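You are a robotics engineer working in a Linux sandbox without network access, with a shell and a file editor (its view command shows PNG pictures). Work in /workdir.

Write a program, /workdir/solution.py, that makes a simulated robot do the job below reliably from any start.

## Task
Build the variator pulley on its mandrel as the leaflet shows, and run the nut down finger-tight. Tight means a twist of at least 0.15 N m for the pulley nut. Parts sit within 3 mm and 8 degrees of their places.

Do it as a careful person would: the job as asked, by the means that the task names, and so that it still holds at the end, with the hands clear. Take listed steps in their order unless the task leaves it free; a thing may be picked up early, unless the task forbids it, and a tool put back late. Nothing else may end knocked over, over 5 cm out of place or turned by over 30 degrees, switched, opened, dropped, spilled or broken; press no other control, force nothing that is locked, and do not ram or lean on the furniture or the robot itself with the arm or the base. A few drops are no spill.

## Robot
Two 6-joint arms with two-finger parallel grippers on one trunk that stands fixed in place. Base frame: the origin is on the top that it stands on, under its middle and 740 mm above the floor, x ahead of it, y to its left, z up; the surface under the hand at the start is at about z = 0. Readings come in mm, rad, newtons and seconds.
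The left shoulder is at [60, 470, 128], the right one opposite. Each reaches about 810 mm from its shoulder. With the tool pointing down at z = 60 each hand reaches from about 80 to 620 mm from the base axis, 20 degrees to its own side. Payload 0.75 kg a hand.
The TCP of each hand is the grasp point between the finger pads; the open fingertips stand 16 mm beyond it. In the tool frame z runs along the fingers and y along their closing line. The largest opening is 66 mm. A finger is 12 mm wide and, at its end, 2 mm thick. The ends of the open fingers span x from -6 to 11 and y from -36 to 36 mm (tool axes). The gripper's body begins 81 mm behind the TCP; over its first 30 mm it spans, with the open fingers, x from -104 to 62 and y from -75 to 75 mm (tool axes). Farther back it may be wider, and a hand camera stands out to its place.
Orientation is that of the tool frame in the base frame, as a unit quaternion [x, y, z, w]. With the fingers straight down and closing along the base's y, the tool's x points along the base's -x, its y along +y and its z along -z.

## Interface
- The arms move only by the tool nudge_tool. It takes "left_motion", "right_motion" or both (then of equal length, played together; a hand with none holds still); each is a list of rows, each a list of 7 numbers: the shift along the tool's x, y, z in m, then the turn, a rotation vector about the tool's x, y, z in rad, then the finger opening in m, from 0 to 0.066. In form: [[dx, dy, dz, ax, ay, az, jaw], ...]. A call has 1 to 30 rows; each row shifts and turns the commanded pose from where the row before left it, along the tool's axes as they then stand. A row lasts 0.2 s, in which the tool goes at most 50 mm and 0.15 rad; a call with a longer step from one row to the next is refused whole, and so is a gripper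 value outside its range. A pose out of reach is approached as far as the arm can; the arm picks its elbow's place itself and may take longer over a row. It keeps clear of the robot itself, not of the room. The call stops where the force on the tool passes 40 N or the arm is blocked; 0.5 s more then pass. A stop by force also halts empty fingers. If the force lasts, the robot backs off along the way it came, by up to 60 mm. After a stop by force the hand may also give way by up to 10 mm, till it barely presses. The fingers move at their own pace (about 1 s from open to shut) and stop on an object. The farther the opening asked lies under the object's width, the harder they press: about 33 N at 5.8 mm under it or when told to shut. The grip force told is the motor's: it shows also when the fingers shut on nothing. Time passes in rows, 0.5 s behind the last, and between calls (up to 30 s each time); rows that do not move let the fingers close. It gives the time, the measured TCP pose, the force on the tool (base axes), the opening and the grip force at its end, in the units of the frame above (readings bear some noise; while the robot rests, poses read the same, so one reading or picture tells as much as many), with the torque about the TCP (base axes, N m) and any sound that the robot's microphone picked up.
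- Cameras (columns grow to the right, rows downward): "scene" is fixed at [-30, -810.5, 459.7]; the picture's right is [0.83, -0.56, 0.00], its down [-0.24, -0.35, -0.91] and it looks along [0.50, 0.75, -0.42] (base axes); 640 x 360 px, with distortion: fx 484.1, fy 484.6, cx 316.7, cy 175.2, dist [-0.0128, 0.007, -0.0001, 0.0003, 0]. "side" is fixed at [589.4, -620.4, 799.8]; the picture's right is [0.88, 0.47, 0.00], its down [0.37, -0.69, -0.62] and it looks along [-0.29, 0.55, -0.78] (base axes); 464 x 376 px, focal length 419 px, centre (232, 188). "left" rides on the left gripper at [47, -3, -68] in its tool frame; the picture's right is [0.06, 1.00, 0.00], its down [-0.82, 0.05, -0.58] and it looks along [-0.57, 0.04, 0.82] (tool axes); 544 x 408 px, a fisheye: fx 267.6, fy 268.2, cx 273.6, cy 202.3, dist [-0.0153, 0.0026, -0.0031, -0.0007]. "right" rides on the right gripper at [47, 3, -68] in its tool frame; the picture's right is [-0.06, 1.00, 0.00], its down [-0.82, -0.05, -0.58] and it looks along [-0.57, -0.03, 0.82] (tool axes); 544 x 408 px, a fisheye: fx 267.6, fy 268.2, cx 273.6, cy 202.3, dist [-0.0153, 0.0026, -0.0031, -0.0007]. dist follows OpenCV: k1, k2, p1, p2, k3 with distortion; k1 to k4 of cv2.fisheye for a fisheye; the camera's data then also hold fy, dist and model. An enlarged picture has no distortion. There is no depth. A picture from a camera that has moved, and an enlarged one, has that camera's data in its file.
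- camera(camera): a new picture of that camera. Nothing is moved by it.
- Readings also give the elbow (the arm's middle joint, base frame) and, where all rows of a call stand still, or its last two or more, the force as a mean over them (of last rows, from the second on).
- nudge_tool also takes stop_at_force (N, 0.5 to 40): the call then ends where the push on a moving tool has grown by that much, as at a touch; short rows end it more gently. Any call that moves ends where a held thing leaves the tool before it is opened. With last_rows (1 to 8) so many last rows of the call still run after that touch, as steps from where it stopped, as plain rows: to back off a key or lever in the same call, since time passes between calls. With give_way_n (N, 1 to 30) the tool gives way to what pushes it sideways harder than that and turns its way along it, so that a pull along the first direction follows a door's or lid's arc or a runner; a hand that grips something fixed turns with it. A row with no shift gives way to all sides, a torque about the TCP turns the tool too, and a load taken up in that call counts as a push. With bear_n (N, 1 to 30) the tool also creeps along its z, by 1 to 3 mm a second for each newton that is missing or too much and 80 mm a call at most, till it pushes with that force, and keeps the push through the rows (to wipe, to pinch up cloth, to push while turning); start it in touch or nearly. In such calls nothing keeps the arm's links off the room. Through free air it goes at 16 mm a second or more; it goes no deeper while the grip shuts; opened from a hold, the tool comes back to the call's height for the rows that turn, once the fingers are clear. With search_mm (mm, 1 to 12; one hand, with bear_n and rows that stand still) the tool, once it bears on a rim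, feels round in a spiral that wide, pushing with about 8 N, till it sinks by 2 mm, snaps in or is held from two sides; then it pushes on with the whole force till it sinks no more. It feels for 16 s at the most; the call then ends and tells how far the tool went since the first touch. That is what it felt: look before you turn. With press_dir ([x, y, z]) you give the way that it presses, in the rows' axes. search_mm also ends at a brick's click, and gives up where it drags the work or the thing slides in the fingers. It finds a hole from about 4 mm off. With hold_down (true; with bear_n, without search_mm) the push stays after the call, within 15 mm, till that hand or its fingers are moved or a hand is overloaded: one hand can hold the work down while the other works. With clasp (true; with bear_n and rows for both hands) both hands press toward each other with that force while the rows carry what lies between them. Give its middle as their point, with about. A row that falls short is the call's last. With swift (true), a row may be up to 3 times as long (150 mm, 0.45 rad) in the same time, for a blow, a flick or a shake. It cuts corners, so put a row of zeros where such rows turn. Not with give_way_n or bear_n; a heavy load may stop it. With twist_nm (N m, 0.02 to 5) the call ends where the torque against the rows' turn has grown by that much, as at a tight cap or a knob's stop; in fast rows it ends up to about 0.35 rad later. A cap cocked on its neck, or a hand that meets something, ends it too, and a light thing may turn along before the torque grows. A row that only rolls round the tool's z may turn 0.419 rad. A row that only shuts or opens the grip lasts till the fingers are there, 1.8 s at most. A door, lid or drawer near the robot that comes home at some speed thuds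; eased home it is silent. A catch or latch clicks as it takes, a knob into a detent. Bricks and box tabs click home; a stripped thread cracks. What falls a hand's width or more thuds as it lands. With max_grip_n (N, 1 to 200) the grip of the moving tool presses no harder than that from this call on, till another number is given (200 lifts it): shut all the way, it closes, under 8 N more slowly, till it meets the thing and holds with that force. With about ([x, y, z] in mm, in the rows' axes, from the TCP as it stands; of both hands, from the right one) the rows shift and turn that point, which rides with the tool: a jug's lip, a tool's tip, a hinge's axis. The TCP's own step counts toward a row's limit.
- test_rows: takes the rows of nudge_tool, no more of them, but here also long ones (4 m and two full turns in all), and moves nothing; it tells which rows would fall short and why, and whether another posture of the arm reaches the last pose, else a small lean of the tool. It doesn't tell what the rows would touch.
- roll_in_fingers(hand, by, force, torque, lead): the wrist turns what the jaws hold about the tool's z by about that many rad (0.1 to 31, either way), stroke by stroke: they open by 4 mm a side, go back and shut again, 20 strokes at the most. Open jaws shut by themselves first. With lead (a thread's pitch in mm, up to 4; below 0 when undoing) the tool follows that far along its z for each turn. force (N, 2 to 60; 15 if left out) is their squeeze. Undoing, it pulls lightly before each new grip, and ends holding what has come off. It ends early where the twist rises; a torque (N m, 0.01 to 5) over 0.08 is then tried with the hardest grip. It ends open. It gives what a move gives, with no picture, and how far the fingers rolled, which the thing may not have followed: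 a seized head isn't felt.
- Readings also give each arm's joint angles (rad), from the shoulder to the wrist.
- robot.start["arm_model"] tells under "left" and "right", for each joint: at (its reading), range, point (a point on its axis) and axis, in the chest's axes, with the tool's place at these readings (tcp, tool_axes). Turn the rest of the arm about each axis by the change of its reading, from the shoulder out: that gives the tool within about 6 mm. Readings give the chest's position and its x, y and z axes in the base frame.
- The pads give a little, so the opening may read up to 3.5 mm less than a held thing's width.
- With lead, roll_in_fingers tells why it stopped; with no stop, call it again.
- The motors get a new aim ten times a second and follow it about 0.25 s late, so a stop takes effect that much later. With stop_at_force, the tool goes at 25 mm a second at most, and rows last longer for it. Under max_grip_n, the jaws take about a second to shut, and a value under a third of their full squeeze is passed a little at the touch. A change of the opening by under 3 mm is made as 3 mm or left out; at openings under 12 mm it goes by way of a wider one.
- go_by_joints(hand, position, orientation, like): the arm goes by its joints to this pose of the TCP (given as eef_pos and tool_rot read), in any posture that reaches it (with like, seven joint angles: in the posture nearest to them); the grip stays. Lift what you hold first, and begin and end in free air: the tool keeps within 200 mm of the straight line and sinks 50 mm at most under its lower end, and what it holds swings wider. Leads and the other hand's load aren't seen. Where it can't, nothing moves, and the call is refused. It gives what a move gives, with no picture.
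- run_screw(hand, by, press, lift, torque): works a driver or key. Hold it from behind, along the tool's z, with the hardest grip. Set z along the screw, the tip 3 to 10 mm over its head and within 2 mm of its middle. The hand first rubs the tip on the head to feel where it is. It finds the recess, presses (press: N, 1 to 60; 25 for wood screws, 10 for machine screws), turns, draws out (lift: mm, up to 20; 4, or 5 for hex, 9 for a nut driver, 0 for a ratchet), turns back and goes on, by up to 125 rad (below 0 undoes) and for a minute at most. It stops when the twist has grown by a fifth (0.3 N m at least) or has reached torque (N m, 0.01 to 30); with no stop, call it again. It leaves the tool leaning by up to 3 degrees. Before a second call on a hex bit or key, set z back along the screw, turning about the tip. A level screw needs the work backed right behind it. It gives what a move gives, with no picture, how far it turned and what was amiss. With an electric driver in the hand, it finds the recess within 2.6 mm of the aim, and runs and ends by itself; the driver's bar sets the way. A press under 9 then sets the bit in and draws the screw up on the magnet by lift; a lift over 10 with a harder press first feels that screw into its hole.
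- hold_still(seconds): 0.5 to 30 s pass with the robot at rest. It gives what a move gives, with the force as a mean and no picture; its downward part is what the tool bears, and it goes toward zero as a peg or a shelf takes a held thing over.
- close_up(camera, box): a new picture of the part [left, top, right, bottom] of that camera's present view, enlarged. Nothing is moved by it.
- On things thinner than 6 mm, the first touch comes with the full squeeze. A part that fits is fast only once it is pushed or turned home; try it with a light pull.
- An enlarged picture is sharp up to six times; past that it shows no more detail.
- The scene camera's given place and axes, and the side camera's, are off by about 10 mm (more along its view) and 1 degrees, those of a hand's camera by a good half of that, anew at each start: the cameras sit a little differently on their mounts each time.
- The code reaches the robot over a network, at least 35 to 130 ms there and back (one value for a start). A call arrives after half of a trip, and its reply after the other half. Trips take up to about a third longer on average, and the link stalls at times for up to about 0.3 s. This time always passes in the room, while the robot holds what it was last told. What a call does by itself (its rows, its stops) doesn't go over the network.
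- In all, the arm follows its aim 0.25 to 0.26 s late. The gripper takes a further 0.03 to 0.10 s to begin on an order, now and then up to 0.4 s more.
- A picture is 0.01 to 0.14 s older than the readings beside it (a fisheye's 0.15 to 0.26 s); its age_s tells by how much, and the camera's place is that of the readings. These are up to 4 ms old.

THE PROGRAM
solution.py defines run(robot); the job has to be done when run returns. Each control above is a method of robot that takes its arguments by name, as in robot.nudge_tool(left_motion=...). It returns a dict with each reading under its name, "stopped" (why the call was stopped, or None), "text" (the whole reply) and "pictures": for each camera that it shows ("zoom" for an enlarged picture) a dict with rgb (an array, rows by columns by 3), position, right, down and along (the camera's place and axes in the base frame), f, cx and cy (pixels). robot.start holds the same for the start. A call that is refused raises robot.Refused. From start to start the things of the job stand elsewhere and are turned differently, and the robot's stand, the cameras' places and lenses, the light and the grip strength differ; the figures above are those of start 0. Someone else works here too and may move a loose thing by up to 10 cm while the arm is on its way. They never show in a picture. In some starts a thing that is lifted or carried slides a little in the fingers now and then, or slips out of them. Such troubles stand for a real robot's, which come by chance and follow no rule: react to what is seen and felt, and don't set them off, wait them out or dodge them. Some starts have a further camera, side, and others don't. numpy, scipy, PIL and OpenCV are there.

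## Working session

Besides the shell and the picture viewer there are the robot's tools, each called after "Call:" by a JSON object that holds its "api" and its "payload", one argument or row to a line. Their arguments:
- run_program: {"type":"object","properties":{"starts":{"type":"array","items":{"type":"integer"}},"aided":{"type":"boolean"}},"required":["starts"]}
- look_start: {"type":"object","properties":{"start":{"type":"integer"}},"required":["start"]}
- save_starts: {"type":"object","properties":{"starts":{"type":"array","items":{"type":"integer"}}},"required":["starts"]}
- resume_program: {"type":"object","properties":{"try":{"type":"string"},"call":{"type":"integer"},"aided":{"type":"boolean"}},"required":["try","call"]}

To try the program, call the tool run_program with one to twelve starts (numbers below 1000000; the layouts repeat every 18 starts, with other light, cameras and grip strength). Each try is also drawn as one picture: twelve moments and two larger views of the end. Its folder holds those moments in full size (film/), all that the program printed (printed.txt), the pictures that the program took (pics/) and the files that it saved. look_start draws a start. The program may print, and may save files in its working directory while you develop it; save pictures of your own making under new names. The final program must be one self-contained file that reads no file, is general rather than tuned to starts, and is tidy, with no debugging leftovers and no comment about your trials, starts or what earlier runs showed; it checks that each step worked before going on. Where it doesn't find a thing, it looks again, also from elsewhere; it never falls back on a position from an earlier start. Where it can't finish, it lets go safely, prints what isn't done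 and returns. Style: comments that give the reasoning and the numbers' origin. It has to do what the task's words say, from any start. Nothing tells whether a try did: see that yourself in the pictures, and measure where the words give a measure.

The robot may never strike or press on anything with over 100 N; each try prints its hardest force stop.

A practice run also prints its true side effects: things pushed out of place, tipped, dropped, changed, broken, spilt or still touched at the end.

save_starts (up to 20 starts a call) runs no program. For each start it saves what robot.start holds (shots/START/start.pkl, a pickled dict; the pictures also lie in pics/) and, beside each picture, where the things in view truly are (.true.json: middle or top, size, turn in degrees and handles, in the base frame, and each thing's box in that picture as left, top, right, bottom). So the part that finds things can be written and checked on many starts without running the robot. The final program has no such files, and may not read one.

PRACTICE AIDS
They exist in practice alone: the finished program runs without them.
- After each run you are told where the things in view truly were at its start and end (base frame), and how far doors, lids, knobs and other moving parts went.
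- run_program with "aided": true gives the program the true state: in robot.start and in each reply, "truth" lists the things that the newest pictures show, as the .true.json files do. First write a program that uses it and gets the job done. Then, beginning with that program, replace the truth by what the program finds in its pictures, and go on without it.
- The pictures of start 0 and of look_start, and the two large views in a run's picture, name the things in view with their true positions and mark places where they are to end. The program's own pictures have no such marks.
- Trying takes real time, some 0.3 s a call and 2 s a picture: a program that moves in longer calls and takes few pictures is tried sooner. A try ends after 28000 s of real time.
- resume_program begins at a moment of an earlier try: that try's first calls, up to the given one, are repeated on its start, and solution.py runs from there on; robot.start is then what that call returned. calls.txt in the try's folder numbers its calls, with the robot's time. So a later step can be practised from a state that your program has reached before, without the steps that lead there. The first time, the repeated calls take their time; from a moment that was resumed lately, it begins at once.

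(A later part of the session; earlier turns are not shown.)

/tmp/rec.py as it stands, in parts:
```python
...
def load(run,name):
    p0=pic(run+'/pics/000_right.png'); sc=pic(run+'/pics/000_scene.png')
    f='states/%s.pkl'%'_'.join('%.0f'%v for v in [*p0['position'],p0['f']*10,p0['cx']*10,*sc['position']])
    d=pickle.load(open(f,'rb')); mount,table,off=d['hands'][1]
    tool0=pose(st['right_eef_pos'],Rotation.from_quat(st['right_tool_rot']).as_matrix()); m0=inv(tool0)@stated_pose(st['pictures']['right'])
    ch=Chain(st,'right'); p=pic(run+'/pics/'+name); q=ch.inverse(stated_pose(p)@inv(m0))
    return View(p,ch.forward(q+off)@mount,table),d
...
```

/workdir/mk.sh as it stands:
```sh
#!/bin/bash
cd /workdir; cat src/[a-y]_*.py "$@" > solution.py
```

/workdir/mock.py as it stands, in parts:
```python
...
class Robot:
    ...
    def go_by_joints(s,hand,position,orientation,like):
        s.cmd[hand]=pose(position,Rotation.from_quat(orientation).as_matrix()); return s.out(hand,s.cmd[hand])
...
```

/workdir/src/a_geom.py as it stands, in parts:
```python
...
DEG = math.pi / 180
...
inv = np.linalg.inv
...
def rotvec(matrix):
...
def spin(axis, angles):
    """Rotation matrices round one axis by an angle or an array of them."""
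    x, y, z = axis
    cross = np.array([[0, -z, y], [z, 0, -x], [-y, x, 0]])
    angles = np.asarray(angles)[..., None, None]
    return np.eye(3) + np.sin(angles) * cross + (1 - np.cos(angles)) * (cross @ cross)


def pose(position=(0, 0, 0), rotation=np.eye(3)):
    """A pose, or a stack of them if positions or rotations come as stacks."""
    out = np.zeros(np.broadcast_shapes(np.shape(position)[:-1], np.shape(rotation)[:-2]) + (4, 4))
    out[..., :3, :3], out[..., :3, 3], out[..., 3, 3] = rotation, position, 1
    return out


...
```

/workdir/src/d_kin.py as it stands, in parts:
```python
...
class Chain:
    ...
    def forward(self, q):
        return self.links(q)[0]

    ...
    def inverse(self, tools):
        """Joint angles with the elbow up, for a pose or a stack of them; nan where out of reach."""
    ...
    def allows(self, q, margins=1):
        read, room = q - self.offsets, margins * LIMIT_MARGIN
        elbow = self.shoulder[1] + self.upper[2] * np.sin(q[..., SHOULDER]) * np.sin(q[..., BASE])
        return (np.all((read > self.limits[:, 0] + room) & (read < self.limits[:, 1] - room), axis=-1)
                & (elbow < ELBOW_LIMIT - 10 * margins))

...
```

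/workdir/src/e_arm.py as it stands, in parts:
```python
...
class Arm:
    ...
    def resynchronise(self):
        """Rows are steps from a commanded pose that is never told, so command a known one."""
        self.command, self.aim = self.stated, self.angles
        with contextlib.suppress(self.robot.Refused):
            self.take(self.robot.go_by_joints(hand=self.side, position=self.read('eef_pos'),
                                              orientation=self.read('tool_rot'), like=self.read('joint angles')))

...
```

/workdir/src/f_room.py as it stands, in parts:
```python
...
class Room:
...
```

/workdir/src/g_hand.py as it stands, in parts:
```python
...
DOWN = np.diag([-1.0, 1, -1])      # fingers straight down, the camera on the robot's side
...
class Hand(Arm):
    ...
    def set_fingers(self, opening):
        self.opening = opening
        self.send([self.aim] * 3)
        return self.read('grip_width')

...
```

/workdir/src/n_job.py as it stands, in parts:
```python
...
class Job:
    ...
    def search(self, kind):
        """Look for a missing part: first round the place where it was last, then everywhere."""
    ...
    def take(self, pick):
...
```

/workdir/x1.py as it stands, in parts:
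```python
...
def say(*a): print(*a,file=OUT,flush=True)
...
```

```bash
cd /workdir && cat src/l_plan.py src/n_job.py
```

```text
# --------------------------------------------------------------------------
# Choosing hand and grip. Where no grip does for both picking up and building
# in, the part is set down on the way, to change hands or to be turned.
# --------------------------------------------------------------------------

SNUG = 4            # mm by which the fingers open wider than the part where room is short
SLACK = 2           # mm that the fingers may come to rest higher than planned
HOVER = 25          # mm above a part, or above its place, at which the hand stops to look
CROWDED = 105       # mm from the mandrel, within which the sliding face may stand in the fingers' way
STOP_COST = 4.0     # setting a part down is worth as much as leaning the hand by 60 degrees once
SEAT_WEIGHT = 3     # building in is finer work than picking up

# Where no grip has room, the fingers come askew, round their own line or leaning sideways, and open
# wider; and the gripper's body may come closer to things by some leeway.
Skew = collections.namedtuple('Skew', 'turn wider leeway cost')
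SQUARE = Skew(np.eye(4), 0, 0, 0)
SKEWS = [Skew(turned(X * lean * DEG, TIP[:3, 3]) @ turned(TIP[:3, 2] * yaw * DEG, TIP[:3, 3]),
              round(abs(lean) / 5 + min(abs(yaw), 25) / 5), 4, 2 + abs(lean) / 5 + abs(yaw) / 15)
         for lean in (0, -15, 15) for yaw in (0, -15, 15, -30, 30)]

# A part that no grip reaches is drawn in with the ramp plate, held on edge as a scraper.
RAKE = 80           # mm by which it is drawn
EASY_PLACE = np.array([260, 250, 0])     # in the middle of the left hand's reach
BLADE = np.array([polar(r, a * DEG) + Z * z for r in range(23, 45, 3) for a in range(0, 360, 4) for z in (0, 4)])
RAKE_GRIP = len(PLATE.grips) - 1
# Where the rim's lowest point may go: behind the part, beside it, and just clear of the table.
RIM_PLACES = np.array(list(itertools.product(range(10, 34, 2), range(-24, 25, 3), [ROOMY])))

# The cost of the whole way, the part's pose to go by, and the number of the grip.
Pick = collections.namedtuple('Pick', 'cost plan hand placement grip skew')


class Plan:
    def __init__(self, hands, room, part, seat, entry):
        self.hands, self.room, self.part, self.kind, self.seat, self.entry = hands, room, part, part.kind, seat, entry
        self.heights = room.heights(part)

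    def efforts(self, hand, places, grips, widths, rise=0, leeway=0):
        """Cost of holding the part at each place, in each of its like poses, with each grip."""
        tools = places[:, None, None] @ self.kind.symmetries[:, None] @ grips
        cost = np.full(tools.shape[:3], np.inf)
        sane = (tools[..., 2, 2] < -0.45) & (abs(tools[..., 2, 1]) < 0.3)    # from above, closing about level
        cost[sane] = np.maximum(hand.chain.strain(tools[sane]), hand.chain.strain(raised(tools[sane], rise + 6)))
        # Higher up the hand may lean where the arm is too short, but no joint may come to its end.
        hover = hand.chain.inverse(raised(tools[sane], max(rise + 20, HOVER + self.kind.radius)))
        cost[sane] += np.where(hand.chain.allows(hover) | np.isnan(hover[:, ELBOW]), 0, np.inf)
        for width in set(widths):
            free = np.isfinite(cost) & (widths == width)
            if free.any():
                tight = self.heights.hand_overlap(tools[free], width + SNUG, TIGHT, leeway)
                roomy = self.heights.hand_overlap(tools[free], width + self.kind.spare, ROOMY)
                cost[free] += np.where(tight <= SLACK, 0.3 * tight.clip(0) + 0.06 * roomy.clip(0, 10), np.inf)
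        for failed in hand.failures:
            cost += 3.0 * ((np.linalg.norm(tools[..., :3, 3] - failed[:3, 3], axis=-1) < 20)
                           & (np.sum(tools[..., :3, :3] * failed[:3, :3], axis=(-1, -2)) > 1 + 2 * math.cos(25 * DEG)))
        return cost

    def for_all_grips(self, places, rise=0, skew=SQUARE):
        grips, widths = self.kind.grips @ skew.turn, self.kind.widths + skew.wider
        return np.array([self.efforts(hand, places, grips, widths, rise, skew.leeway) for hand in self.hands])

    def direct(self):
        """Cost of building the part in, by hand and grip."""
        cost = SEAT_WEIGHT * self.for_all_grips(self.seat[None], self.entry).min(axis=(1, 2))
        cost[:, self.kind.final:] = np.inf
        return cost

    def room_at(self, points):
        """How much bare table the part would have round it at some points."""
        clear = cv2.distanceTransform(np.uint8(self.heights.maps[0] < 1), cv2.DIST_L2, 5)
        return clear[cells_of(points)] - self.kind.radius

    def free_spots(self):
        """Places on the bare table, the best first; closest together where both hands reach."""
        grid = np.array(list(itertools.product(range(130, 480, 10), range(-340, 341, 10), [0])))
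        room = self.room_at(grid)
        room[np.linalg.norm(grid - self.room.mandrel.pose[:3, 3], axis=1) < CROWDED] = 0
        reach = np.max([np.linalg.norm(grid - hand.chain.shoulder, axis=1) for hand in self.hands], axis=0)
        spots = []
        for i in np.argsort(reach - 2 * np.minimum(room, 40)):
            if room[i] > 8 and all(norm(grid[i] - spot) > 45 + 0.4 * abs(spot[1]) for spot in spots):
                spots.append(grid[i])
        return spots

    def stops(self):
        """Poses on the table, what it costs from each of them on, and what it costs on from each hand and grip."""
        kind = self.kind
        places = np.concatenate([np.zeros((0, 4, 4))] + [kind.resting(up, spot, 30 * DEG) for spot in self.free_spots()
                                                         for up in kind.rests[:kind.steady]])
        there, onward = self.for_all_grips(places).min(axis=2), self.direct
        for _ in range(4):
            values = STOP_COST + (there + onward[:, None]).min(axis=(0, 2))
            onward = np.minimum(onward, (there + values[:, None]).min(axis=1, initial=np.inf))
        return places, values, onward

    def first_grip(self, indirect, skew=SQUARE):
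        """The cheapest way to begin, straight to the seat or by way of the table."""
        cost = self.for_all_grips(self.part.pose[None], skew=skew)[:, 0] + (self.stops[2] if indirect else self.direct)[:, None]
        cost += np.array([0.3 * hand.parked for hand in self.hands])[:, None, None]
        hand, same, grip = np.unravel_index(cost.argmin(), cost.shape)
        return Pick(cost.min() + skew.cost, self, self.hands[hand], self.part.pose @ self.kind.symmetries[same], grip, skew)

    def rake(self, hands, hold):
        """How to set the held plate's rim down behind the part and draw it in: hand, tool pose, and shifts from there."""
        blade, width = apply(hold, BLADE), round(PLATE.widths[RAKE_GRIP])
        foot, with_part = self.part.middle * (1, 1, 0), self.room.heights()
        inward = unit(EASY_PLACE * (1, np.sign(foot[1]), 1) - foot)

        def clear(tools, heights):
            return np.max([heights.overlap(tools, blade, ROOMY), heights.overlap(tools, finger_points(width), ROOMY),
                           heights.overlap(tools, BODY, TIGHT)], axis=0) <= 0

        best, chosen = -np.inf, None
        for hand, turn in itertools.product(hands, spin(Z, np.arange(0, 360, 2) * DEG)):
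            way = np.arange(0, RAKE, 2.5)[:, None] * -turn[:, 0]
            if way[-1] @ inward < RAKE / 2 or self.room_at(foot + way).min() < min(self.room_at(foot) - 4, 10):
                continue
            turns = turn @ spin(Y, -np.arange(50, 86, 2) * DEG) @ DOWN
            lowest = np.array([t @ blade[np.argmin(blade @ t[2])] for t in turns])
            tools = pose(foot + (RIM_PLACES @ turn.T)[:, None] - lowest, turns)
            places, leans = np.nonzero(hand.chain.allows(hand.chain.inverse(tools), 0.5))
            tools = tools[places, leans]
            if len(tools):
                # Off its middle the rim is higher, so that a toppled part may slip out under it.
                worth = np.minimum(hand.leeway(tools, width), 6) - np.abs(RIM_PLACES[places]) @ (0.03, 0.2, 0)
                fit = worth > best
                fit[fit] = clear(tools[fit], with_part) & clear(pose(way[len(way) // 2]) @ tools[fit], self.heights)
                if fit.any():
                    best, tool = worth[fit].max(), tools[fit][worth[fit].argmax()]
                    chosen = hand, tool, way[np.logical_and.accumulate(clear(pose(way) @ tool, self.heights))]
                    note = RIM_PLACES[places][fit][worth[fit].argmax()]  # DBG
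        if not chosen:
            raise Setback(f'a {self.kind.name} is out of reach')
        say('  rake', best, note, hand.leeway(chosen[1][None], width))  # DBG
        return chosen

    def as_held(self, hand, places, rise=0):
        """Cost of taking the part, as it is really held, to each place in each of its like poses."""
        return self.efforts(hand, places, inv(hand.hold)[None], self.kind.widths[[hand.grip]], rise)[..., 0]

    def best_stop(self, hand, values):
        """The cost and the pose of the best place to set the held part down, given the cost on from each."""
        places = self.stops[0]
        cost = self.as_held(hand, places) + np.reshape(values, (-1, 1))
        if cost.min(initial=np.inf) == np.inf:
            return np.inf, None
        stop, same = np.unravel_index(cost.argmin(), cost.shape)
        return cost.min(), places[stop] @ self.kind.symmetries[same]

    def any_stop(self, hand):
        """Somewhere to put the held part; if it can't be stood on a face, then as it hangs."""
        cost, place = self.best_stop(hand, 0)
        if cost < np.inf:
            return place
        place = hand.tool @ hand.hold
        corners = apply(place, self.kind.corners)
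        places = pose(self.free_spots() - np.r_[corners[:, :2].mean(axis=0), corners[:, 2].min()]) @ place
        return places[np.argmin(self.as_held(hand, places)[:, 0].clip(0, 99) + 0.3 * np.arange(len(places)))]

    def destination(self, hand, regrip):
        """Where to take the held part, and whether that is its seat."""
        cost = SEAT_WEIGHT * self.as_held(hand, self.seat[None], self.entry)[0]
        if regrip or hand.grip >= self.kind.final:
            cost += np.inf
        if cost.min() > STOP_COST:
            by_stop, place = self.best_stop(hand, self.stops[1])
            if by_stop < cost.min():
                return place, False
        if cost.min() == np.inf:
            return self.any_stop(hand), False
        return self.seat @ self.kind.symmetries[cost.argmin()], True


# --------------------------------------------------------------------------
# The job.
# --------------------------------------------------------------------------

ATTEMPTS = 16       # at one seat; setting a part down on the way, and looking for it, count as one each
MISSES = 2          # with one grip, before the part is set down to be taken anew
STROKES = 36        # at the nut, which needs about a dozen


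class GivenUp(Exception):
    """Nothing is left to try."""


class Job:
    def __init__(self, robot):
        self.hands = [Hand(robot, 'left'), Hand(robot, 'right')]
        self.room = Room([hand.chain for hand in self.hands])
        for hand, other in zip(self.hands, self.hands[::-1]):
            hand.room, hand.other = self.room, other
        self.lookout, self.stack = Lookout(self.hands, self.room), None
        self.last_seen = None       # where a part went missing
        self.misses = 0             # how often the part in the hand has failed to go in
        self.turns_left = 3         # of the whole pulley, back to how the leaflet draws it

    def run(self):
        self.lookout.survey()
        self.stack = Stack(self.room)
        say('survey', self.hands[0].reply['t'], [(p.kind.name, p.middle) for p in self.room.parts], self.room.mandrel.pose[:3, 3], [h.chain.offsets / DEG for h in self.hands])  # DBG
        pickle.dump(dict(ground=cv2.imencode('.png', np.uint16(self.room.ground * 10))[1], things=[(p.kind.name, p.pose) for p in self.room.things()], offsets=[h.chain.offsets for h in self.hands]), open('room.pkl', 'wb'))  # DBG
        runner, attempts = NutRunner(self.hands, self.stack), collections.Counter()
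        while runner.stage:
            seat = next(iter(self.stack.empty_seats()), None)
            attempts[seat] += 1
            if attempts[seat] > (ATTEMPTS if seat else STROKES):
                raise GivenUp(f'the {seat.kind.name} could not be built in' if seat else 'the nut could not be tightened')
            try:
                if seat:
                    self.advance(seat)
                else:
                    runner.stage()
            except Setback as setback:
                print(f'{(seat.kind if seat else NUT).name}: {setback}')
                say('SETBACK', setback)  # DBG
                self.recover()
        print(f'The pulley is built, and the nut is down and tight with about {runner.twist:.2f} N m.')
        say('DONE', round(runner.twist, 2), round(runner.gap, 2))  # DBG

    def advance(self, seat):
        """Do the next thing that a seat needs."""
        hand = next((hand for hand in self.hands if hand.load), None)
        if hand:
            self.deliver(hand, seat)
        elif self.last_seen is not None or not self.room.loose(seat.kind):
            self.search(seat.kind)
        elif seat.kind is WASHER and abs(self.stack.askew) > MOST_ASKEW and self.turns_left:
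            self.turns_left -= 1
            self.turn_back()
        elif (pick := self.choose(seat)).cost < np.inf:
            self.deliver(self.take(pick), seat)
        else:
            self.draw_in(pick.plan)

    def recover(self):
        """Take note of a part that has left the fingers, and lift the hands clear."""
        for hand in self.hands:
            if not hand.parked:
                hand.resynchronise()
                if hand.load and hand.set_fingers(0) < 1:
                    self.abandon(hand)
                with contextlib.suppress(Setback):
                    hand.move(raised(hand.tool, np.clip(170 - hand.tool[2, 3], 10, 50)))

    def withdraw(self):
        """Put down what is still held, and take the hands away from the work."""
        for hand in sorted(self.hands, key=lambda hand: not hand.load):
            for attempt in range(6):
                try:
                    if hand.load and attempt < 3:
                        self.set_down(hand, self.plan(hand.load).any_stop(hand))
                    elif hand.load:
                        corners = apply(hand.hold, hand.load.kind.corners)
                        self.let_down(hand, raised(hand.tool, self.room.heights(hand.load).overlap(hand.tool[None], corners, TIGHT)[0]))
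                    hand.park()
                    break
                except Setback:
                    self.recover()

    def lose(self, part, place):
        self.room.parts.remove(part)
        self.last_seen = place

    def abandon(self, hand):
        """Open the hand, and count its part as missing."""
        self.lose(hand.load, hand.tool[:3, 3])
        hand.set_fingers(max(hand.load.kind.widths[hand.grip], hand.read('grip_width')) + 2 * SNUG)
        hand.load = None

    def search(self, kind):
        """Look for a missing part: first round the place where it was last, then everywhere."""
        near, self.last_seen = self.last_seen, None
        say('search', kind.name, near)  # DBG
        if near is not None:
            if self.stack.distance(near) < 70:
                self.search_stack(kind)
            self.lookout.search_round(kind, near)
        for y in (220, 140, 320):
            if kind in self.lookout.missing() and not self.room.loose(kind):
                self.lookout.sweep(self.lookout.chart_table(y))
                self.search_stack(kind)
        if kind in self.lookout.missing() and not self.room.loose(kind):
            raise GivenUp(f'no {kind.name} was found')

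    def search_stack(self, kind):
        """A part that is lost over the pulley may have fallen into a seat, or lie on top."""
        stack, sides = self.stack, []
        for slant in (10, 35):
            if kind in self.lookout.missing():
                with contextlib.suppress(Setback):
                    view = stack.look(self.lookout.visit(stack.middle, 190, slant, sides))
                    sides.append(unit(stack.middle - view.eye))
                    if not stack.adopt(view, kind):
                        self.lookout.find_on(view, kind, stack.perches(kind))

    def plan(self, part):
        seat = self.stack.empty_seats(part.kind)[0]
        return Plan(self.hands, self.room, part, self.stack.frame @ seat.pose, seat.entry)

    def hemmed_in(self, seat):
        """A part beside the mandrel that is easier to move away now than to reach once this seat is filled."""
        for part in self.room.parts if seat.kind is FACE else ():
            if part.kind is not FACE and not part.seat and self.stack.distance(part.middle) < CROWDED:
                self.room.parts.append(Part(seat.kind, self.stack.frame @ seat.pose))
                later = self.plan(part).first_grip(True).cost
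                self.room.parts.pop()
                if self.plan(part).first_grip(True).cost < later - 2 * STOP_COST:
                    return [part]
        return []

    def choose(self, seat):
        """The part to fetch for a seat, and how: straight if one can be, else by way of the table."""
        parts = self.room.loose(seat.kind)
        in_the_way = [part for part in parts if self.stack.distance(part.middle) < 56]
        plans = [self.plan(part) for part in in_the_way or self.hemmed_in(seat) or parts]
        picks = [plan.first_grip(False) for plan in plans]
        if min(pick.cost for pick in picks) > STOP_COST:
            for plan in plans[1:]:
                plan.stops = plans[0].stops     # they differ only in the little room that each part takes
            picks += [plan.first_grip(True) for plan in plans]
        if min(pick.cost for pick in picks) > 3 * STOP_COST:
            picks += [plan.first_grip(True, skew) for plan in plans for skew in SKEWS]
        pick = min(picks, key=lambda pick: pick.cost)
        say('choose', pick.plan.kind.name, round(pick.cost, 1), pick.hand.side, pick.grip, 'skew', rotvec(pick.skew.turn) / DEG, pick.plan.part.middle, max(h.reply['t'] for h in self.hands))  # DBG
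        return pick

    def draw_in(self, plan):
        """Draw a part that no grip reaches along the table, under the tips of the shut fingers."""
        self.lose(plan.part, plan.part.middle)      # whatever comes of it, the part needs a new look
        hand, tool, way = plan.rake()
        say('rake', hand.side, plan.part.middle, 'at', apply(tool, FINGER_EDGE), 'lean', angle_between(tool[:3, 2], -Z) / DEG, 'az', heading(tool[:, 2]) / DEG, way[-1], hand.chain.inverse(tool) - hand.chain.offsets, hand.leeway(tool[None]))  # DBG
        hand.set_fingers(0)
        hand.travel(pose(way[5] + Z * HOVER) @ tool)
        hand.creep(raised(tool, 3), 1)
        if np.ptp(plan.part.triangles, axis=(0, 1)).argmax() == 2:
            # Pressed hard at once, a tall part shoots its foot away. Like this it topples toward the hand.
            hand.sink(tool, 1.5)
            hand.rub(tool, way - Z * np.minimum(0.4 * np.linalg.norm(way, axis=1, keepdims=True), 6), push=1.5)
        else:
            hand.sink(tool, 5)
            hand.rub(tool, way, push=7)
        hand.rise(2 * HOVER)

    def take(self, pick):
        _, plan, hand, placement, grip, skew = pick
        part, kind, width = plan.part, plan.kind, plan.kind.widths[grip]
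        approach = kind.grips[grip] @ skew.turn
        tool = placement @ approach
        roomy = plan.heights.hand_overlap(tool[None], width + skew.wider + kind.spare, TIGHT, skew.leeway)[0] <= SLACK
        hand.opening = width + skew.wider + (kind.spare if roomy else SNUG)
        hand.failures.append(tool)      # until it has worked
        hand.travel(raised(tool, HOVER + kind.radius))
        view = hand.look(part.middle, kind.radius + 14)
        near = [thing for thing in self.room.things(part) if norm(thing.middle - part.middle) < thing.kind.radius + 70]
        fit = best_fits(view, kind, [turned(Z * a * DEG, part.middle) @ placement for a in (0, -8, 8)],
                        [12, 12, 3, 3, 3, 8], 12, triangles_of(near), keep=2)[0]
        part.pose = kind.equivalent(fit.pose, placement)
        shift, turn = kind.mismatch(part.pose, placement)
        say('  hover', round(fit.match, 2), round(fit.support), difference(part.pose, placement) / [1, 1, 1, DEG, DEG, DEG])  # DBG
        keep('hover', view, [(kind.shape, fit.pose)])  # DBG
        say('  colour', round(view.coloured(kind, fit.pose, triangles_of(near)), 2))  # DBG
        if fit.match < 0.55 or shift > 8 or turn > 12 or not shows_colour(view, kind, fit.pose, triangles_of(near)):
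            self.lose(part, apply(placement, kind.middle))
            raise Setback('it is not as it was')
        hand.close_on(part.pose @ approach, width, skew.wider)
        hand.load, hand.hold, hand.grip, self.misses = part, inv(hand.tool) @ part.pose, grip, 0
        hand.hold[1, 3] = inv(approach)[1, 3]       # the fingers centre it between them
        try:
            hand.move(raised(hand.tool, 30))
        except Setback:     # it has slipped out, or the fingers have caught what it lies on
            self.abandon(hand)
            raise
        if not skew.wider or hand.read('grip_width') < width:
            hand.hold = skew.turn @ hand.hold       # and as a rule they turn it square, once it hangs free
        else:
            self.misses = MISSES
        hand.failures.pop()
        hand.inspect_load()
        return hand

    def deliver(self, hand, seat):
        """Take the held part to its seat, or to the table if it needs another grip or its turn hasn't come."""
        goal, final = self.plan(hand.load).destination(hand, self.misses >= MISSES or hand.load.kind is not seat.kind)
        say('deliver', hand.side, final, goal[:3, 3], 'lean %.0f' % (angle_between((goal @ inv(hand.hold))[:3, 2], -Z) / DEG))  # DBG
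        hand.failures.append(goal @ inv(hand.hold))
        self.misses += 1
        if final:
            self.build_in(hand, seat, inv(self.stack.frame) @ goal)
        else:
            self.set_down(hand, goal)
        hand.failures.pop()

    def let_go(self, hand, placement, rise):
        part, hand.load = hand.load, None
        part.pose = placement
        hand.set_fingers(hand.read('grip_width') + SNUG + 2.5)      # the pads give 1.5 mm of that
        hand.rise(rise)

    def set_down(self, hand, goal):
        hand.travel(raised(goal @ inv(hand.hold), HOVER))
        if hand.inspect_load():
            tool = goal @ inv(hand.hold)
            hand.creep(raised(tool, 3), 1.5)
            if hand.sink(tool, 4.5) > 4:
                raise Setback('something is in the way')
            self.let_go(hand, goal, HOVER)
        else:
            self.let_down(hand, goal @ inv(hand.hold))

    def let_down(self, hand, tool):
        """However a part lies in the fingers, it is safe to let go of once it touches."""
        hand.sink(tool, 15)
        self.abandon(hand)
        hand.rise(2 * HOVER)

    def look_past_load(self, hand, hover, height):
        """Find the stack from as near a pose as the held part allows."""
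        tip = apply(self.stack.frame, hexagon(9, TIP_Z))
        back, aside = unit(np.cross(Z, hover[:3, 1])), unit(hover[:3, 1] * (1, 1, 0))
        shifts = [back * b + aside * a for b in (0, -12, 12, -24, 24) for a in (0, -40, 40, -70, 70, -100, 100)]
        tools = pose(np.array(shifts)) @ hover
        free = hand.chain.allows(np.array([hand.chain.reaching(tool) for tool in tools]), 2)
        heights = self.room.heights(hand.load)
        free &= heights.hand_overlap(tools, hand.read('grip_width'), 2 * ROOMY) <= 0
        free &= heights.overlap(tools, apply(hand.hold, hand.load.kind.corners), 2 * ROOMY) <= 0
        cost = [norm(shift) - 150 * hand.would_see(hand.chain.forward(hand.chain.reaching(tool)), tip) + 300 * (not ok)
                for shift, tool, ok in zip(shifts, tools, free)]
        hand.travel(tools[np.argmin(cost)])
        self.stack.locate(self.stack.look(hand), height, apply(hand.tool @ hand.hold, hand.load.kind.shape.triangles))

    def build_in(self, hand, seat, placement):
        """Lower the held part into its seat, where it is to lie like that in the stack's frame."""
        part, stack = hand.load, self.stack
        foot = apply(placement, part.kind.corners)[:, 2].min()
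        clear = TIP_Z + 16 - foot

        def seated():
            return stack.frame @ placement @ inv(hand.hold)

        self.look_past_load(hand, raised(seated(), clear), foot + seat.entry)
        hand.move(raised(seated(), clear))
        if not hand.inspect_load():
            raise Setback('it cannot be made out in the fingers')
        tool = seated()
        hand.creep(raised(tool, seat.entry + 2), 0.5)
        left = hand.sink(tool, 3)
        for size in (2, 3, 4):      # a part that stands on an edge is rubbed about till it finds its opening
            if left > 2.2:
                # A guide is only moved toward its rib, which stops it over the notch; sideways it would drag the plate round.
                outward = (stack.frame @ placement)[:3, 0]
                hand.rub(tool, [size * math.sin(a) * -outward if part.kind is GUIDE else polar(size, a)
                                for a in np.arange(1, 9) * 45 * DEG] + [np.zeros(3)])
                left = hand.sink(tool, 3)
        if left > 2.2:
            hand.move(raised(tool, clear))
            raise Setback(f'it stuck {left:.0f} mm above its seat')
        self.let_go(hand, stack.frame @ placement, max(TIP_Z + 30 - hand.tool[2, 3], 30))
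        stack.put(part, seat, placement)
        self.verify(hand, part)

    def turn_back(self):
        """The pulley spins freely, and each part that goes in nudges it round. Turn it back by the plate's hub."""
        stack, plate = self.stack, self.room.built(PLATE)[0]
        _, _, hand, placement, grip, _ = Plan(self.hands, self.room, plate, plate.pose, 0).first_grip(False)
        on_hub = inv(stack.frame) @ placement @ PLATE.grips[grip]
        hand.opening = PLATE.widths[grip] + PLATE.spare
        hand.travel(raised(stack.frame @ on_hub, 2 * HOVER))
        stack.locate(stack.look(hand), WASHER_Z)
        say('turn back', round(stack.askew / DEG, 1))  # DBG
        with hand.gripping(stack.frame @ on_hub, PLATE.widths[grip]):
            hand.move(turned(-Z * stack.askew, stack.middle) @ hand.tool)
        hand.rise(2 * HOVER)
        stack.locate(stack.look(hand), WASHER_Z)
        say('turned back', round(stack.askew / DEG, 1))  # DBG

    def verify(self, hand, part):
        """See that a part is in its seat: from where the hand is, and if that isn't clear, from two other sides."""
        sides = []
        for attempt in range(3):
            with contextlib.suppress(Setback):
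                if attempt:
                    hand = self.lookout.visit(part.middle, 170, 25, sides)
                sides.append(unit(part.middle - hand.camera[:3, 3]))
                if self.stack.confirms(self.stack.look(hand), part):
                    return
        self.lose(part, part.middle)
        raise Setback('it is not in its seat')


def run(robot):
    job = Job(robot)
    try:
        job.run()
    except (GivenUp, Setback, robot.Refused) as reason:
        left = collections.Counter(seat.kind.name for seat in (job.stack.empty_seats() if job.stack else SEATS))
        print(f'Not done: {reason}. Still to do:', *(f'{n} x {name},' for name, n in left.items()), 'tightening the nut.')
        say('NOT DONE', reason)  # DBG
    job.withdraw()
    pickle.dump(ARMLOG, open('arm.pkl', 'wb'))  # DBG
```

```bash
cd /workdir && sed -n 170,274p src/c_parts.py; cat x9.py; cat x6.py; cat x1.py; cat /tmp/v7.py
```

```text
    half, inner = 5.05 + 0.28 * back, opening / 2 - 0.14 + 0.1 * back
    return apply(TIP, rectangle(-half, half, side * inner, side * (inner + 1.6 + 0.354 * back), -back))


def fingers_shape(opening):
    shape = Shape()
    for side in (-1, 1):
        end, middle = finger_ring(opening, side, 0), finger_ring(opening, side, 45)
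        shape.block(end, finger_ring(opening, side, 70)).outline(end, 0.4)
        for a, b in zip(end, middle):
            shape.line(a, b)
        window = finger_ring(opening, side, 17.7)[:2].mean(axis=0)   # point of the opening in the pad
        for share in (0.285, 0.715):
            shape.line(window, middle[0] + (middle[1] - middle[0]) * share)
    return shape


def grips(point, width, tilts, closings=(Y,), deeper=0.0, floor=-np.inf):
    """Tool poses in a part's frame, each with the width that it holds.

    The fingers come from the part's top, tilted by so many degrees round the closing line.
    Their ends meet the point, or go a little deeper, but keep their corners above the floor.
    """
    turns = [spin(closing, tilt * DEG) @ np.column_stack([np.cross(closing, -Z), closing, -Z])
             for closing in closings for tilt in tilts]
    tools = [pose(point, turn) @ pose(Z * deeper - TIP[:3, 3]) for turn in turns]
    return [(raised(tool, max(floor - apply(tool, finger_ring(width, 1, 0))[:, 2].min(), 0)), width) for tool in tools]


# Pale, warm and bright. Wood is warm by 0.4 and the mandrel's base by -0.45; steel mirrors the table.
METAL = (-0.1, -0.28, -9), (0.28, 0.28, 9)
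PLASTIC = (0.03, -0.28, -0.1), (0.28, 0.28, 9)
YELLOW = (-0.3, 0.2, -9), (0.06, 9, 9)
SCARLET = (0.3, 0.5, -9), (9, 9, 9)


class Kind:
    """What is known of one sort of part.

    colour: the least and the most of the tints that it shows.
    rests: the directions in the part that can point up when it lies still; the first is as built in.
    order: in how many turns round its z it looks the same (0 if it is round).
    ends: whether it is the same with its ends swapped.
    steady: how many of the rests, from the first on, it can be set down in.
    final: how many of the holds, from the first on, it can be built in with.
    spare: by how many mm the fingers open wider than it, where they have room.
    """

    def __init__(self, name, count, shape, rests, order, holds=(), colour=METAL, ends=False, steady=None, final=None, spare=8):
        self.name, self.count, self.shape, self.order, self.colour, self.ends = name, count, shape, order, colour, ends
        self.rests, self.steady, self.final, self.spare = unit(rests), steady or len(rests), final or len(holds), spare
        self.grips, self.widths = np.array([g for g, _ in holds]), np.array([w for _, w in holds])
        self.corners = np.unique(shape.triangles.reshape(-1, 3).round(2), axis=0)
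        self.middle = Z * (self.corners[:, 2].min() + self.corners[:, 2].max()) / 2
        self.radius = float(np.linalg.norm(self.corners - self.middle, axis=1).max())
        self.symmetries = upright((0, 0, 0), np.linspace(0, 2 * math.pi, order or 24, endpoint=False))
        if ends:
            self.symmetries = np.concatenate([self.symmetries, self.symmetries @ turned(Y * math.pi, self.middle)])

    def resting(self, up, place, step):
        """The unlike poses, step apart in yaw, with that direction up and the middle over a place on the ground."""
        if abs(up[2]) > 0.999:
            period = 2 * math.pi / self.order if self.order else step
        else:
            period = math.pi if self.ends and not up[2] else 2 * math.pi
        tipped = rot(swing(up, Z)) if up[2] > -0.999 else rot(Y * math.pi)
        height = -((self.corners - self.middle) @ tipped[2]).min()
        turns = spin(Z, np.arange(0, period - 1e-6, step)) @ tipped
        return pose(place + Z * height - turns @ self.middle, turns)

    def equivalent(self, placement, like):
        """Of the poses that look the same as this one, the one that is turned most like another."""
        same = max(placement @ self.symmetries, key=lambda p: np.sum(p[:3, :3] * like[:3, :3]))
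        return same if self.order else pose(same[:3, 3], rot(swing(like[:3, 2], same[:3, 2])) @ like[:3, :3])

    def mismatch(self, a, b):
        """How far apart two poses of such a part are: mm at its middle, and degrees."""
        return norm(apply(a, self.middle) - apply(b, self.middle)), norm(difference(self.equivalent(a, b), b)[3:]) / DEG


ROUND_HUB = [polar(1, i * 15 * DEG) for i in range(8)]     # a third of a turn is all that differs
ALL_ROUND = range(-180, 180, 10)
# The fingers' ends go as deep as they can, since a part may slide in them. On the sliding face
# they open so little that they come to stand on the step round its hub.
BUSH = Kind('steel bush', 1, bush_shape(), [Z, X], 0, grips(Z * 22, 20, range(-56, 57, 7)), ends=True)
FACE = Kind('sliding face', 1, face_shape(), [Z], 3, grips(Z * 24.5, 28, range(-24, 25, 6), ROUND_HUB, floor=24.2), spare=5)
ROLLER = Kind('roller', 6, roller_shape(), [X, Z], 0, colour=SCARLET, ends=True,
              holds=[(pose(X * 2.5, np.column_stack([-Y, Z, -X])) @ pose(-TIP[:3, 3]), 14)]
              + grips(0 * Z, 18, range(-90, 91, 10), deeper=2), final=1)
# In the plate's last grip, the rim between two notches stands far out on the camera's side.
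PLATE = Kind('ramp plate', 1, plate_shape(), [Z], 3, grips(Z * 4.6, 24, range(-30, 31, 6), ROUND_HUB, floor=3.4)
             + grips(Z * 4.6, 24, [36], floor=3.4), final=-1)
GUIDE = Kind('slide guide', 3, guide_shape(), [Z, X, -X, Y, -Y, (0, 1, 0.36), (0, -1, 0.36), -Z], 1,
             grips(Z * 14.5, 16, ALL_ROUND, (Y, -Y)) + grips(Z * 14.5, 11, ALL_ROUND, (X, -X)), PLASTIC, steady=5)
WASHER = Kind('washer', 1, washer_shape(), [Z, (0.18, 0, 1)], 0, grips(-0.3 * Z, 30, range(-16, 9, 6), floor=-0.7),
              YELLOW, ends=True, steady=1)
# The nut goes on by its flats. Corners and flange serve to set it upright.
NUT = Kind('nut', 1, nut_shape(), [Z, (0, 1, -0.21), -Z], 6,
           grips(Z * 6.5, 19, (0, -8, 8, -16, 16, -30, 30, -45, 45), floor=4.5) + grips(Z * 8, 21.9, range(-60, 61, 10), (X,))
           + grips(Z * 1, 25, range(120, 241, 10), (X,), deeper=2), final=5)
KINDS = [BUSH, FACE, ROLLER, PLATE, GUIDE, WASHER, NUT]     # in the leaflet's order
MANDREL = Kind('mandrel', 1, mandrel_shape(), [Z], 2)
TRAY = Kind('tray', 1, tray_shape(), [Z], 1)
LEAFLET = Kind('leaflet', 1, leaflet_shape(), [Z], 1)
POST = post_shape()

def run(robot):
    h=Hand(robot,'right'); ch=h.chain
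    for opening in (23,1):
      h.set_fingers(opening)
      for az,lean in ((156,78),(146,78)):
        R=spin(Z,az*DEG)@spin(Y,-lean*DEG)@DOWN
        T0=pose((-10,-140,90),R)
        r=robot.go_by_joints(hand='right',position=T0[:3,3].tolist(),orientation=Rotation.from_matrix(R).as_quat().tolist()); h.take(r)
        for x in (-35,-20,0):
          for z in (30,45,55,65,80):
            P=[pose((x,-125,z),R)]+[pose((x,y,z),R) for y in np.arange(-100,-44,2.)]
            rows=[]; c=T0
            for p in P: d=inv(c)@p; c=p; rows.append(np.r_[d[:3,3]/1000,0,0,0,opening/1000].tolist())
            t=robot.test_rows(right_motion=rows)['text']
            import re
            m=re.search(r'rows? (\d+)',t); k=int(m.group(1))-1 if m else None
            if k is None: say(opening,az,x,z,'free',t[:80]); continue
            F=apply(P[k],finger_points(opening)); rr=np.linalg.norm(F[:,:2],axis=1)
            say(opening,az,x,z,'y',P[k][1,3],'r %.1f'%rr.min(),F[rr.argmin()],'base %.3f'%ch.inverse(P[k])[0],t[:110] if z==30 and x==-35 else '')
        robot.go_by_joints(hand='right',position=[100,-250,200],orientation=Rotation.from_matrix(R).as_quat().tolist())
        h.take(robot.hold_still(seconds=0.5)); h.resynchronise()

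def run(robot):
    job=Job(robot); cached_survey(job,robot); job.stack=Stack(job.room); room=job.room
    say('survey',[(p.middle) for p in room.parts if p.kind is GUIDE],job.hands[1].chain.offsets/DEG)
    others=[p for p in room.loose(GUIDE) if p.middle[0]>50]
    for n in range(7):
        try:
            mine=[p for p in room.loose(GUIDE) if p not in others]
            if not mine:
                near,job.last_seen=job.last_seen,None
                if near is None: break
                job.lookout.search_round(GUIDE,near); continue
            plan=job.plan(mine[0]); pick=min([plan.first_grip(True)]+[plan.first_grip(True,k) for k in SKEWS],key=lambda p:p.cost)
            say('GUIDE',mine[0].middle,mine[0].pose[2,:3],pick.cost)
            if pick.cost<np.inf:
                h=job.take(pick); job.set_down(h,job.plan(h.load).destination(h,True)[0]); break
            job.draw_in(plan)
        except Setback as e: say('SETBACK',e); job.recover()
    job.withdraw()
_rub=Hand.rub
def rub(self,tool,shifts,**k):
    def shot():
        with contextlib.suppress(Exception): self.robot.close_up(camera='side',box=[150,280,290,376])
    shot(); self.robot.camera(camera=self.side)
    _rub(self,tool,shifts,**k); shot()
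Hand.rub=rub

import os
def cached_survey(job,robot):
    p=robot.start['pictures']['right']; f='/workdir/states/%s.pkl'%'_'.join('%.0f'%v for v in [*p['position'],p['f']*10,p['cx']*10,*robot.start['pictures']['scene']['position']])
    room=job.room; K={k.name:k for k in KINDS+[MANDREL,LEAFLET]}
    if os.path.exists(f):
        d=pickle.load(open(f,'rb'))
        for h,(m,t,o) in zip(job.hands,d['hands']): h.park(); h.mount,h.table,h.chain.offsets=m,t,o
        room.ground=d['ground']; room.mandrel,room.leaflet,*room.parts=[Part(K[n],P) for n,P in d['things']]
    else:
        job.lookout.survey()
        d=dict(hands=[(h.mount,h.table,h.chain.offsets) for h in job.hands],ground=room.ground,things=[(p.kind.name,p.pose) for p in room.things()])
        pickle.dump(d,open(os.path.basename(f),'wb'))


import pickle,time,sys
np.set_printoptions(precision=3,suppress=True,linewidth=200)
OUT=open('out.txt','w'); KEPT=[0]
def say(*a): print(*a,file=OUT,flush=True)
def keep(name,view,items):
    im=cv2.resize(view.rgb,None,fx=1.5,fy=1.5,interpolation=cv2.INTER_CUBIC); raw=im.copy()
    for k,(shape,T) in enumerate(items):
        hid=np.concatenate([NOTHING]+[apply(t,s.triangles) for s,t in items if s is not shape])
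        for u in (view.pixels(view.edge_samples(shape,T,hid)[0])+.5)*1.5-.5: cv2.circle(im,(int(round(u[0])),int(round(u[1]))),1,[(0,255,255),(255,0,255)][k%2],-1)
    KEPT[0]+=1; cv2.imwrite('k%03d_%s.jpg'%(KEPT[0],name),im[...,::-1]); print('    [k%03d]'%KEPT[0],file=OUT)
DUMPED=[0]
def dump(name,view,stack,part):
    DUMPED[0]+=1
    pickle.dump(dict(jpg=cv2.imencode('.png',view.rgb)[1],lens=view.lens.__dict__,camera=view.camera,table=view.table,blockers=view.blockers,frame=stack.frame,
        members=[(p.kind.name,p.in_frame,p is part) for p in sorted(stack.room.built(),key=lambda p:SEATS.index(p.seat))]),open('d%03d_%s.pkl'%(DUMPED[0],name),'wb'))
ARMLOG=[]
def dump_hold(view,hand,kind,tips,expected):
    DUMPED[0]+=1
    pickle.dump(dict(jpg=cv2.imencode('.png',view.rgb)[1],lens=view.lens.__dict__,camera=view.camera,table=view.table,blockers=view.blockers,kind=kind.name,tips=tips,expected=expected,tool=hand.tool,grip=hand.grip,part=id(hand.load)),open('d%03d_hold.pkl'%DUMPED[0],'wb'))
import sys; sys.path.insert(0,'/workdir')
from p1 import *
say=print
import dev; dev.say=print
hands,room=world(7); stack=Stack(room)
for h in hands: h.leeway=Hand.leeway.__get__(h)
K={k.name:k for k in KINDS+[MANDREL,LEAFLET]}
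for f in sorted(glob.glob('states/*.pkl'))[:3]:
    d=pickle.load(open(f,'rb')); hands[1].chain.offsets=d['hands'][1][2]; room.ground=d['ground']; room.mandrel,room.leaflet,*room.parts=[Part(K[n],P) for n,P in d['things']]
    room.parts=[p for p in room.parts if p.kind is not ROLLER]
    g=[p for p in room.parts if p.middle[0]<0][0]; seat=stack.empty_seats(GUIDE)[0]
    for tilt in (30,36,42):
        t=time.time(); hold=inv(grips(Z*4.6,24,[tilt],floor=3.4)[0][0])
        plan=Plan(hands,room,g,stack.frame@seat.pose,seat.entry)
        try: h,T,s=plan.rake(hands,hold)
        except Setback as e: print(tilt,e); continue
        B=apply(T@hold,BLADE); r=min(np.linalg.norm((B+w)[:,:2],axis=1).min() for w in s)
        print(tilt,g.middle,'%.1fs'%(time.time()-t),h.side,T[:3,3],round(heading(T[:,2])/DEG),round(angle_between(T[:3,2],-Z)/DEG),round(heading(s[-1])/DEG),norm(s[-1]),'pole',r)
```

```bash
cd /workdir && ls runs | tail -8; cat runs/045_*/out.txt | cut -c1-200; python3 -c "
import pickle
s=pickle.load(open('shots/7/start.pkl','rb'))
m=s['arm_model']['right']
for k in m: print(k,m[k])
"; cat shots/7/pics/*scene*.true.json 2>/dev/null | python3 -c "
import json,sys
d=json.load(sys.stdin)
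for t in (d if isinstance(d,list) else d.get('things',d)): print(t)
" | cut -c1-220
```

```text
043_start43
043_start61
043_start7
044_start25
044_start43
044_start61
044_start7
045_start7
23 156 -35 30 y -68.0 r 47.0 [  4.919 -46.738  55.577] base 1.317 right hand would fall short: row 18, 19, 20, 21, 22, 23, 24, 25, 26, 27, 28, 29 (row 18: the arm would meet th
23 156 -35 45 y -68.0 r 47.0 [  4.919 -46.738  70.577] base 1.317 
23 156 -35 55 free every row is in reach
23 156 -35 65 free every row is in reach
23 156 -35 80 free every row is in reach
23 156 -20 30 y -68.0 r 48.0 [ -1.902 -47.956  43.574] base 1.274 
23 156 -20 45 free every row is in reach
23 156 -20 55 free every row is in reach
23 156 -20 65 free every row is in reach
23 156 -20 80 free every row is in reach
23 156 0 30 y -68.0 r 49.0 [  5.203 -48.676  36.482] base 1.219 
23 156 0 45 free every row is in reach
23 156 0 55 free every row is in reach
23 156 0 65 free every row is in reach
23 156 0 80 free every row is in reach
23 146 -35 30 y -68.0 r 52.7 [ -3.832 -52.581  49.03 ] base 1.346 right hand would fall short: row 18, 19, 20, 21, 22, 23, 24, 25, 26, 27, 28, 29 (row 18: the arm would meet th
23 146 -35 45 y -68.0 r 52.7 [ -3.832 -52.581  64.03 ] base 1.346 
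23 146 -35 55 free every row is in reach
23 146 -35 65 free every row is in reach
23 146 -35 80 free every row is in reach
23 146 -20 30 y -68.0 r 50.9 [ -5.602 -50.579  39.755] base 1.298 
23 146 -20 45 free every row is in reach
23 146 -20 55 free every row is in reach
23 146 -20 65 free every row is in reach
23 146 -20 80 free every row is in reach
23 146 0 30 y -70.0 r 50.5 [ -6.316 -50.107  28.299] base 1.233 
23 146 0 45 free every row is in reach
23 146 0 55 free every row is in reach
23 146 0 65 free every row is in reach
23 146 0 80 free every row is in reach
1 156 -35 30 y -58.0 r 46.8 [  0.445 -46.787  55.577] base 1.325 right hand would fall short: row 23, 24, 25, 26, 27, 28, 29 (row 23: the arm would meet the robot's body; shor
1 156 -35 45 y -56.0 r 44.8 [  0.445 -44.787  70.577] base 1.326 
1 156 -35 55 free every row is in reach
1 156 -35 65 free every row is in reach
1 156 -35 80 free every row is in reach
1 156 -20 30 y -58.0 r 47.6 [  3.542 -47.452  49.03 ] base 1.283 
1 156 -20 45 free every row is in reach
1 156 -20 55 free every row is in reach
1 156 -20 65 free every row is in reach
1 156 -20 80 free every row is in reach
1 156 0 30 y -58.0 r 48.7 [  0.729 -48.725  36.482] base 1.228 
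1 156 0 45 free every row is in reach
1 156 0 55 free every row is in reach
1 156 0 65 free every row is in reach
1 156 0 80 free every row is in reach
1 146 -35 30 y -68.0 r 62.5 [ -9.984 -61.7    49.03 ] base 1.346 right hand would fall short: row 18, 19, 20, 21, 22, 23, 24, 25, 26, 27, 28, 29 (row 18: the arm would meet th
1 146 -35 45 y -68.0 r 62.5 [ -9.984 -61.7    64.03 ] base 1.346 
1 146 -35 55 free every row is in reach
1 146 -35 65 free every row is in reach
1 146 -35 80 free every row is in reach
1 146 -20 30 y -56.0 r 48.8 [ -4.848 -48.523  43.574] base 1.308 
1 146 -20 45 free every row is in reach
1 146 -20 55 free every row is in reach
1 146 -20 65 free every row is in reach
1 146 -20 80 free every row is in reach
1 146 0 30 y -60.0 r 50.4 [ -6.549 -49.933  31.572] base 1.244 
1 146 0 45 free every row is in reach
1 146 0 55 free every row is in reach
1 146 0 65 free every row is in reach
1 146 0 80 free every row is in reach
at [1.05976, 0.34034, 0.0, 0.93829, -0.00035, 1.8764, 1.05575]
range [[-3.05433, 3.05433], [-1.81514, 1.22173], [0.0, 0.0], [0.03491, 3.10669], [-3.05433, 3.05433], [-1.8326, 2.19911], [-3.05433, 3.05433]]
point [[60.0, -470.0, -48.0], [60.0, -470.0, 0.0], [60.0, -470.0, 0.0], [136.4, -333.7, 262.9], [230.1, -166.6, 320.5], [276.9, -83.1, 349.4], [276.3, -84.3, 244.6]]
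axis [[0.0, 0.0, 1.0], [-0.8723, 0.489, 0.0], [0.0, 0.0, 0.0], [-0.8723, 0.489, 0.0], [0.4683, 0.8353, 0.288], [-0.8722, 0.4891, -0.0003], [-0.0063, -0.0119, -0.9999]]
slides [False, False, False, False, False, False, False]
tcp [275.7, -85.5, 149.6]
tool_axes [[-1.0, -0.0031, 0.0056], [-0.0032, 0.9999, -0.0119], [-0.0055, -0.0119, -0.9999]]
{'name': 'steel bush', 'centre': [332.0, 207.0, 17.0], 'size': [20.0, 20.0, 33.0], 'yaw': -57.0, 'tilt': 0, 'foot_top_z': [0.0, 33.0], 'box': [274, 136, 283, 149]}
{'name': 'sliding pulley face', 'centre': [208.0, 309.0, 19.0], 'size': [108.0, 108.0, 38.0], 'yaw': 175.0, 'tilt': 0, 'foot_top_z': [0.0, 38.0], 'box': [198, 158, 247, 204]}
{'name': 'ramp plate', 'centre': [377.0, 472.0, 5.0], 'size': [87.0, 87.0, 10.0], 'yaw': 92.0, 'tilt': 0, 'foot_top_z': [0.0, 11.0], 'box': [175, 103, 199, 124]}
{'name': 'roller weight', 'centre': [141.0, -70.0, 17.0], 'size': [18.0, 18.0, 14.0], 'yaw': -90.0, 'tilt': 90, 'foot_top_z': [8.0, 26.0], 'box': [373, 240, 382, 249]}
{'name': 'roller weight', 'centre': [141.0, -115.0, 17.0], 'size': [18.0, 18.0, 14.0], 'yaw': -90.0, 'tilt': 90, 'foot_top_z': [8.0, 26.0], 'box': [393, 244, 402, 253]}
{'name': 'roller weight', 'centre': [141.0, -160.0, 17.0], 'size': [18.0, 18.0, 14.0], 'yaw': -90.0, 'tilt': 90, 'foot_top_z': [8.0, 26.0], 'box': [413, 249, 423, 258]}
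{'name': 'roller weight', 'centre': [179.0, -70.0, 17.0], 'size': [18.0, 18.0, 14.0], 'yaw': -90.0, 'tilt': 90, 'foot_top_z': [8.0, 26.0], 'box': [376, 224, 385, 232]}
{'name': 'roller weight', 'centre': [179.0, -115.0, 17.0], 'size': [18.0, 18.0, 14.0], 'yaw': -90.0, 'tilt': 90, 'foot_top_z': [8.0, 26.0], 'box': [396, 229, 405, 237]}
{'name': 'roller weight', 'centre': [179.0, -160.0, 17.0], 'size': [18.0, 18.0, 14.0], 'yaw': -90.0, 'tilt': 90, 'foot_top_z': [8.0, 26.0], 'box': [416, 233, 425, 241]}
{'name': 'slide guide', 'centre': [106.0, 79.0, 10.0], 'size': [11.0, 16.0, 20.0], 'yaw': 28.0, 'tilt': 0, 'foot_top_z': [0.0, 20.0], 'box': [304, 240, 313, 249]}
{'name': 'slide guide', 'centre': [346.0, -212.0, 10.0], 'size': [11.0, 16.0, 20.0], 'yaw': 96.0, 'tilt': 0, 'foot_top_z': [0.0, 20.0], 'box': [449, 170, 456, 179]}
{'name': 'slide guide', 'centre': [-45.0, -60.0, 10.0], 'size': [11.0, 16.0, 20.0], 'yaw': 108.0, 'tilt': 0, 'foot_top_z': [0.0, 20.0]}
{'name': 'thick washer', 'centre': [267.0, -194.0, 18.0], 'size': [30.0, 29.0, 3.0], 'yaw': -90.0, 'tilt': 0, 'foot_top_z': [16.0, 19.0], 'box': [434, 197, 448, 210]}
{'name': 'pulley nut', 'centre': [327.0, -40.0, 7.0], 'size': [25.0, 24.0, 14.0], 'yaw': -60.0, 'tilt': 0, 'foot_top_z': [0.0, 14.0], 'box': [373, 163, 384, 174]}
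{'name': 'leaflet', 'centre': [471.0, 30.0, 133.0], 'size': [420.0, 193.0, 265.0], 'yaw': -89.0, 'tilt': 0, 'foot_top_z': [0.0, 265.0], 'box': [271, 6, 481, 162]}
```

```bash
cd /workdir && cat > x10.py <<'EOF'

def run(robot):
    import re
    h=Hand(robot,'right'); ch=h.chain
    h.set_fingers(20)
    def sweep(qs):
        T0=ch.forward(qs[0])
        rows=[]; c=h.command
        for q in qs:
            p=ch.forward(q); d=inv(c)@p; c=p; rows.append(np.r_[d[:3,3]/1000,rotvec(d),0.02].tolist())
        try: t=robot.test_rows(right_motion=rows)['text']
        except robot.Refused as e: return 'refused '+str(e)[:100]
        m=re.search(r'rows? ([\d, ]+)',t)
        if not m or 'fall short' not in t: return 'free'
        ks=[int(k)-1 for k in re.findall(r'\d+',m.group(1))]
        return 'base %s | %s'%(' '.join('%.2f'%qs[min(k,len(qs)-1)][0] for k in ks[:2]+ks[-1:]),t[t.find('('):][:230])
    h.room=Room([ch]); h.park=lambda:None
    T=pose((250,-250,200),DOWN)
    r=robot.go_by_joints(hand='right',position=T[:3,3].tolist(),orientation=Rotation.from_matrix(DOWN).as_quat().tolist()); h.take(r); h.resynchronise()
    for reach in (200,280,360):
      for z in (20,60,120,250):
        for lean in (0,45,80):
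            T=pose((60+reach,-470,z),spin(Y,-lean*DEG)@DOWN); q=ch.inverse(T)
            if not np.isfinite(q).all() or not ch.allows(q,0.2): continue
            qs=[np.r_[b,q[1:]] for b in np.r_[0.9,1.1,np.arange(1.25,2.3,0.04)]]
            say(reach,z,lean,q[1:],sweep(qs))
EOF
./mk.sh x1.py x10.py
```

```text
(no output)
```

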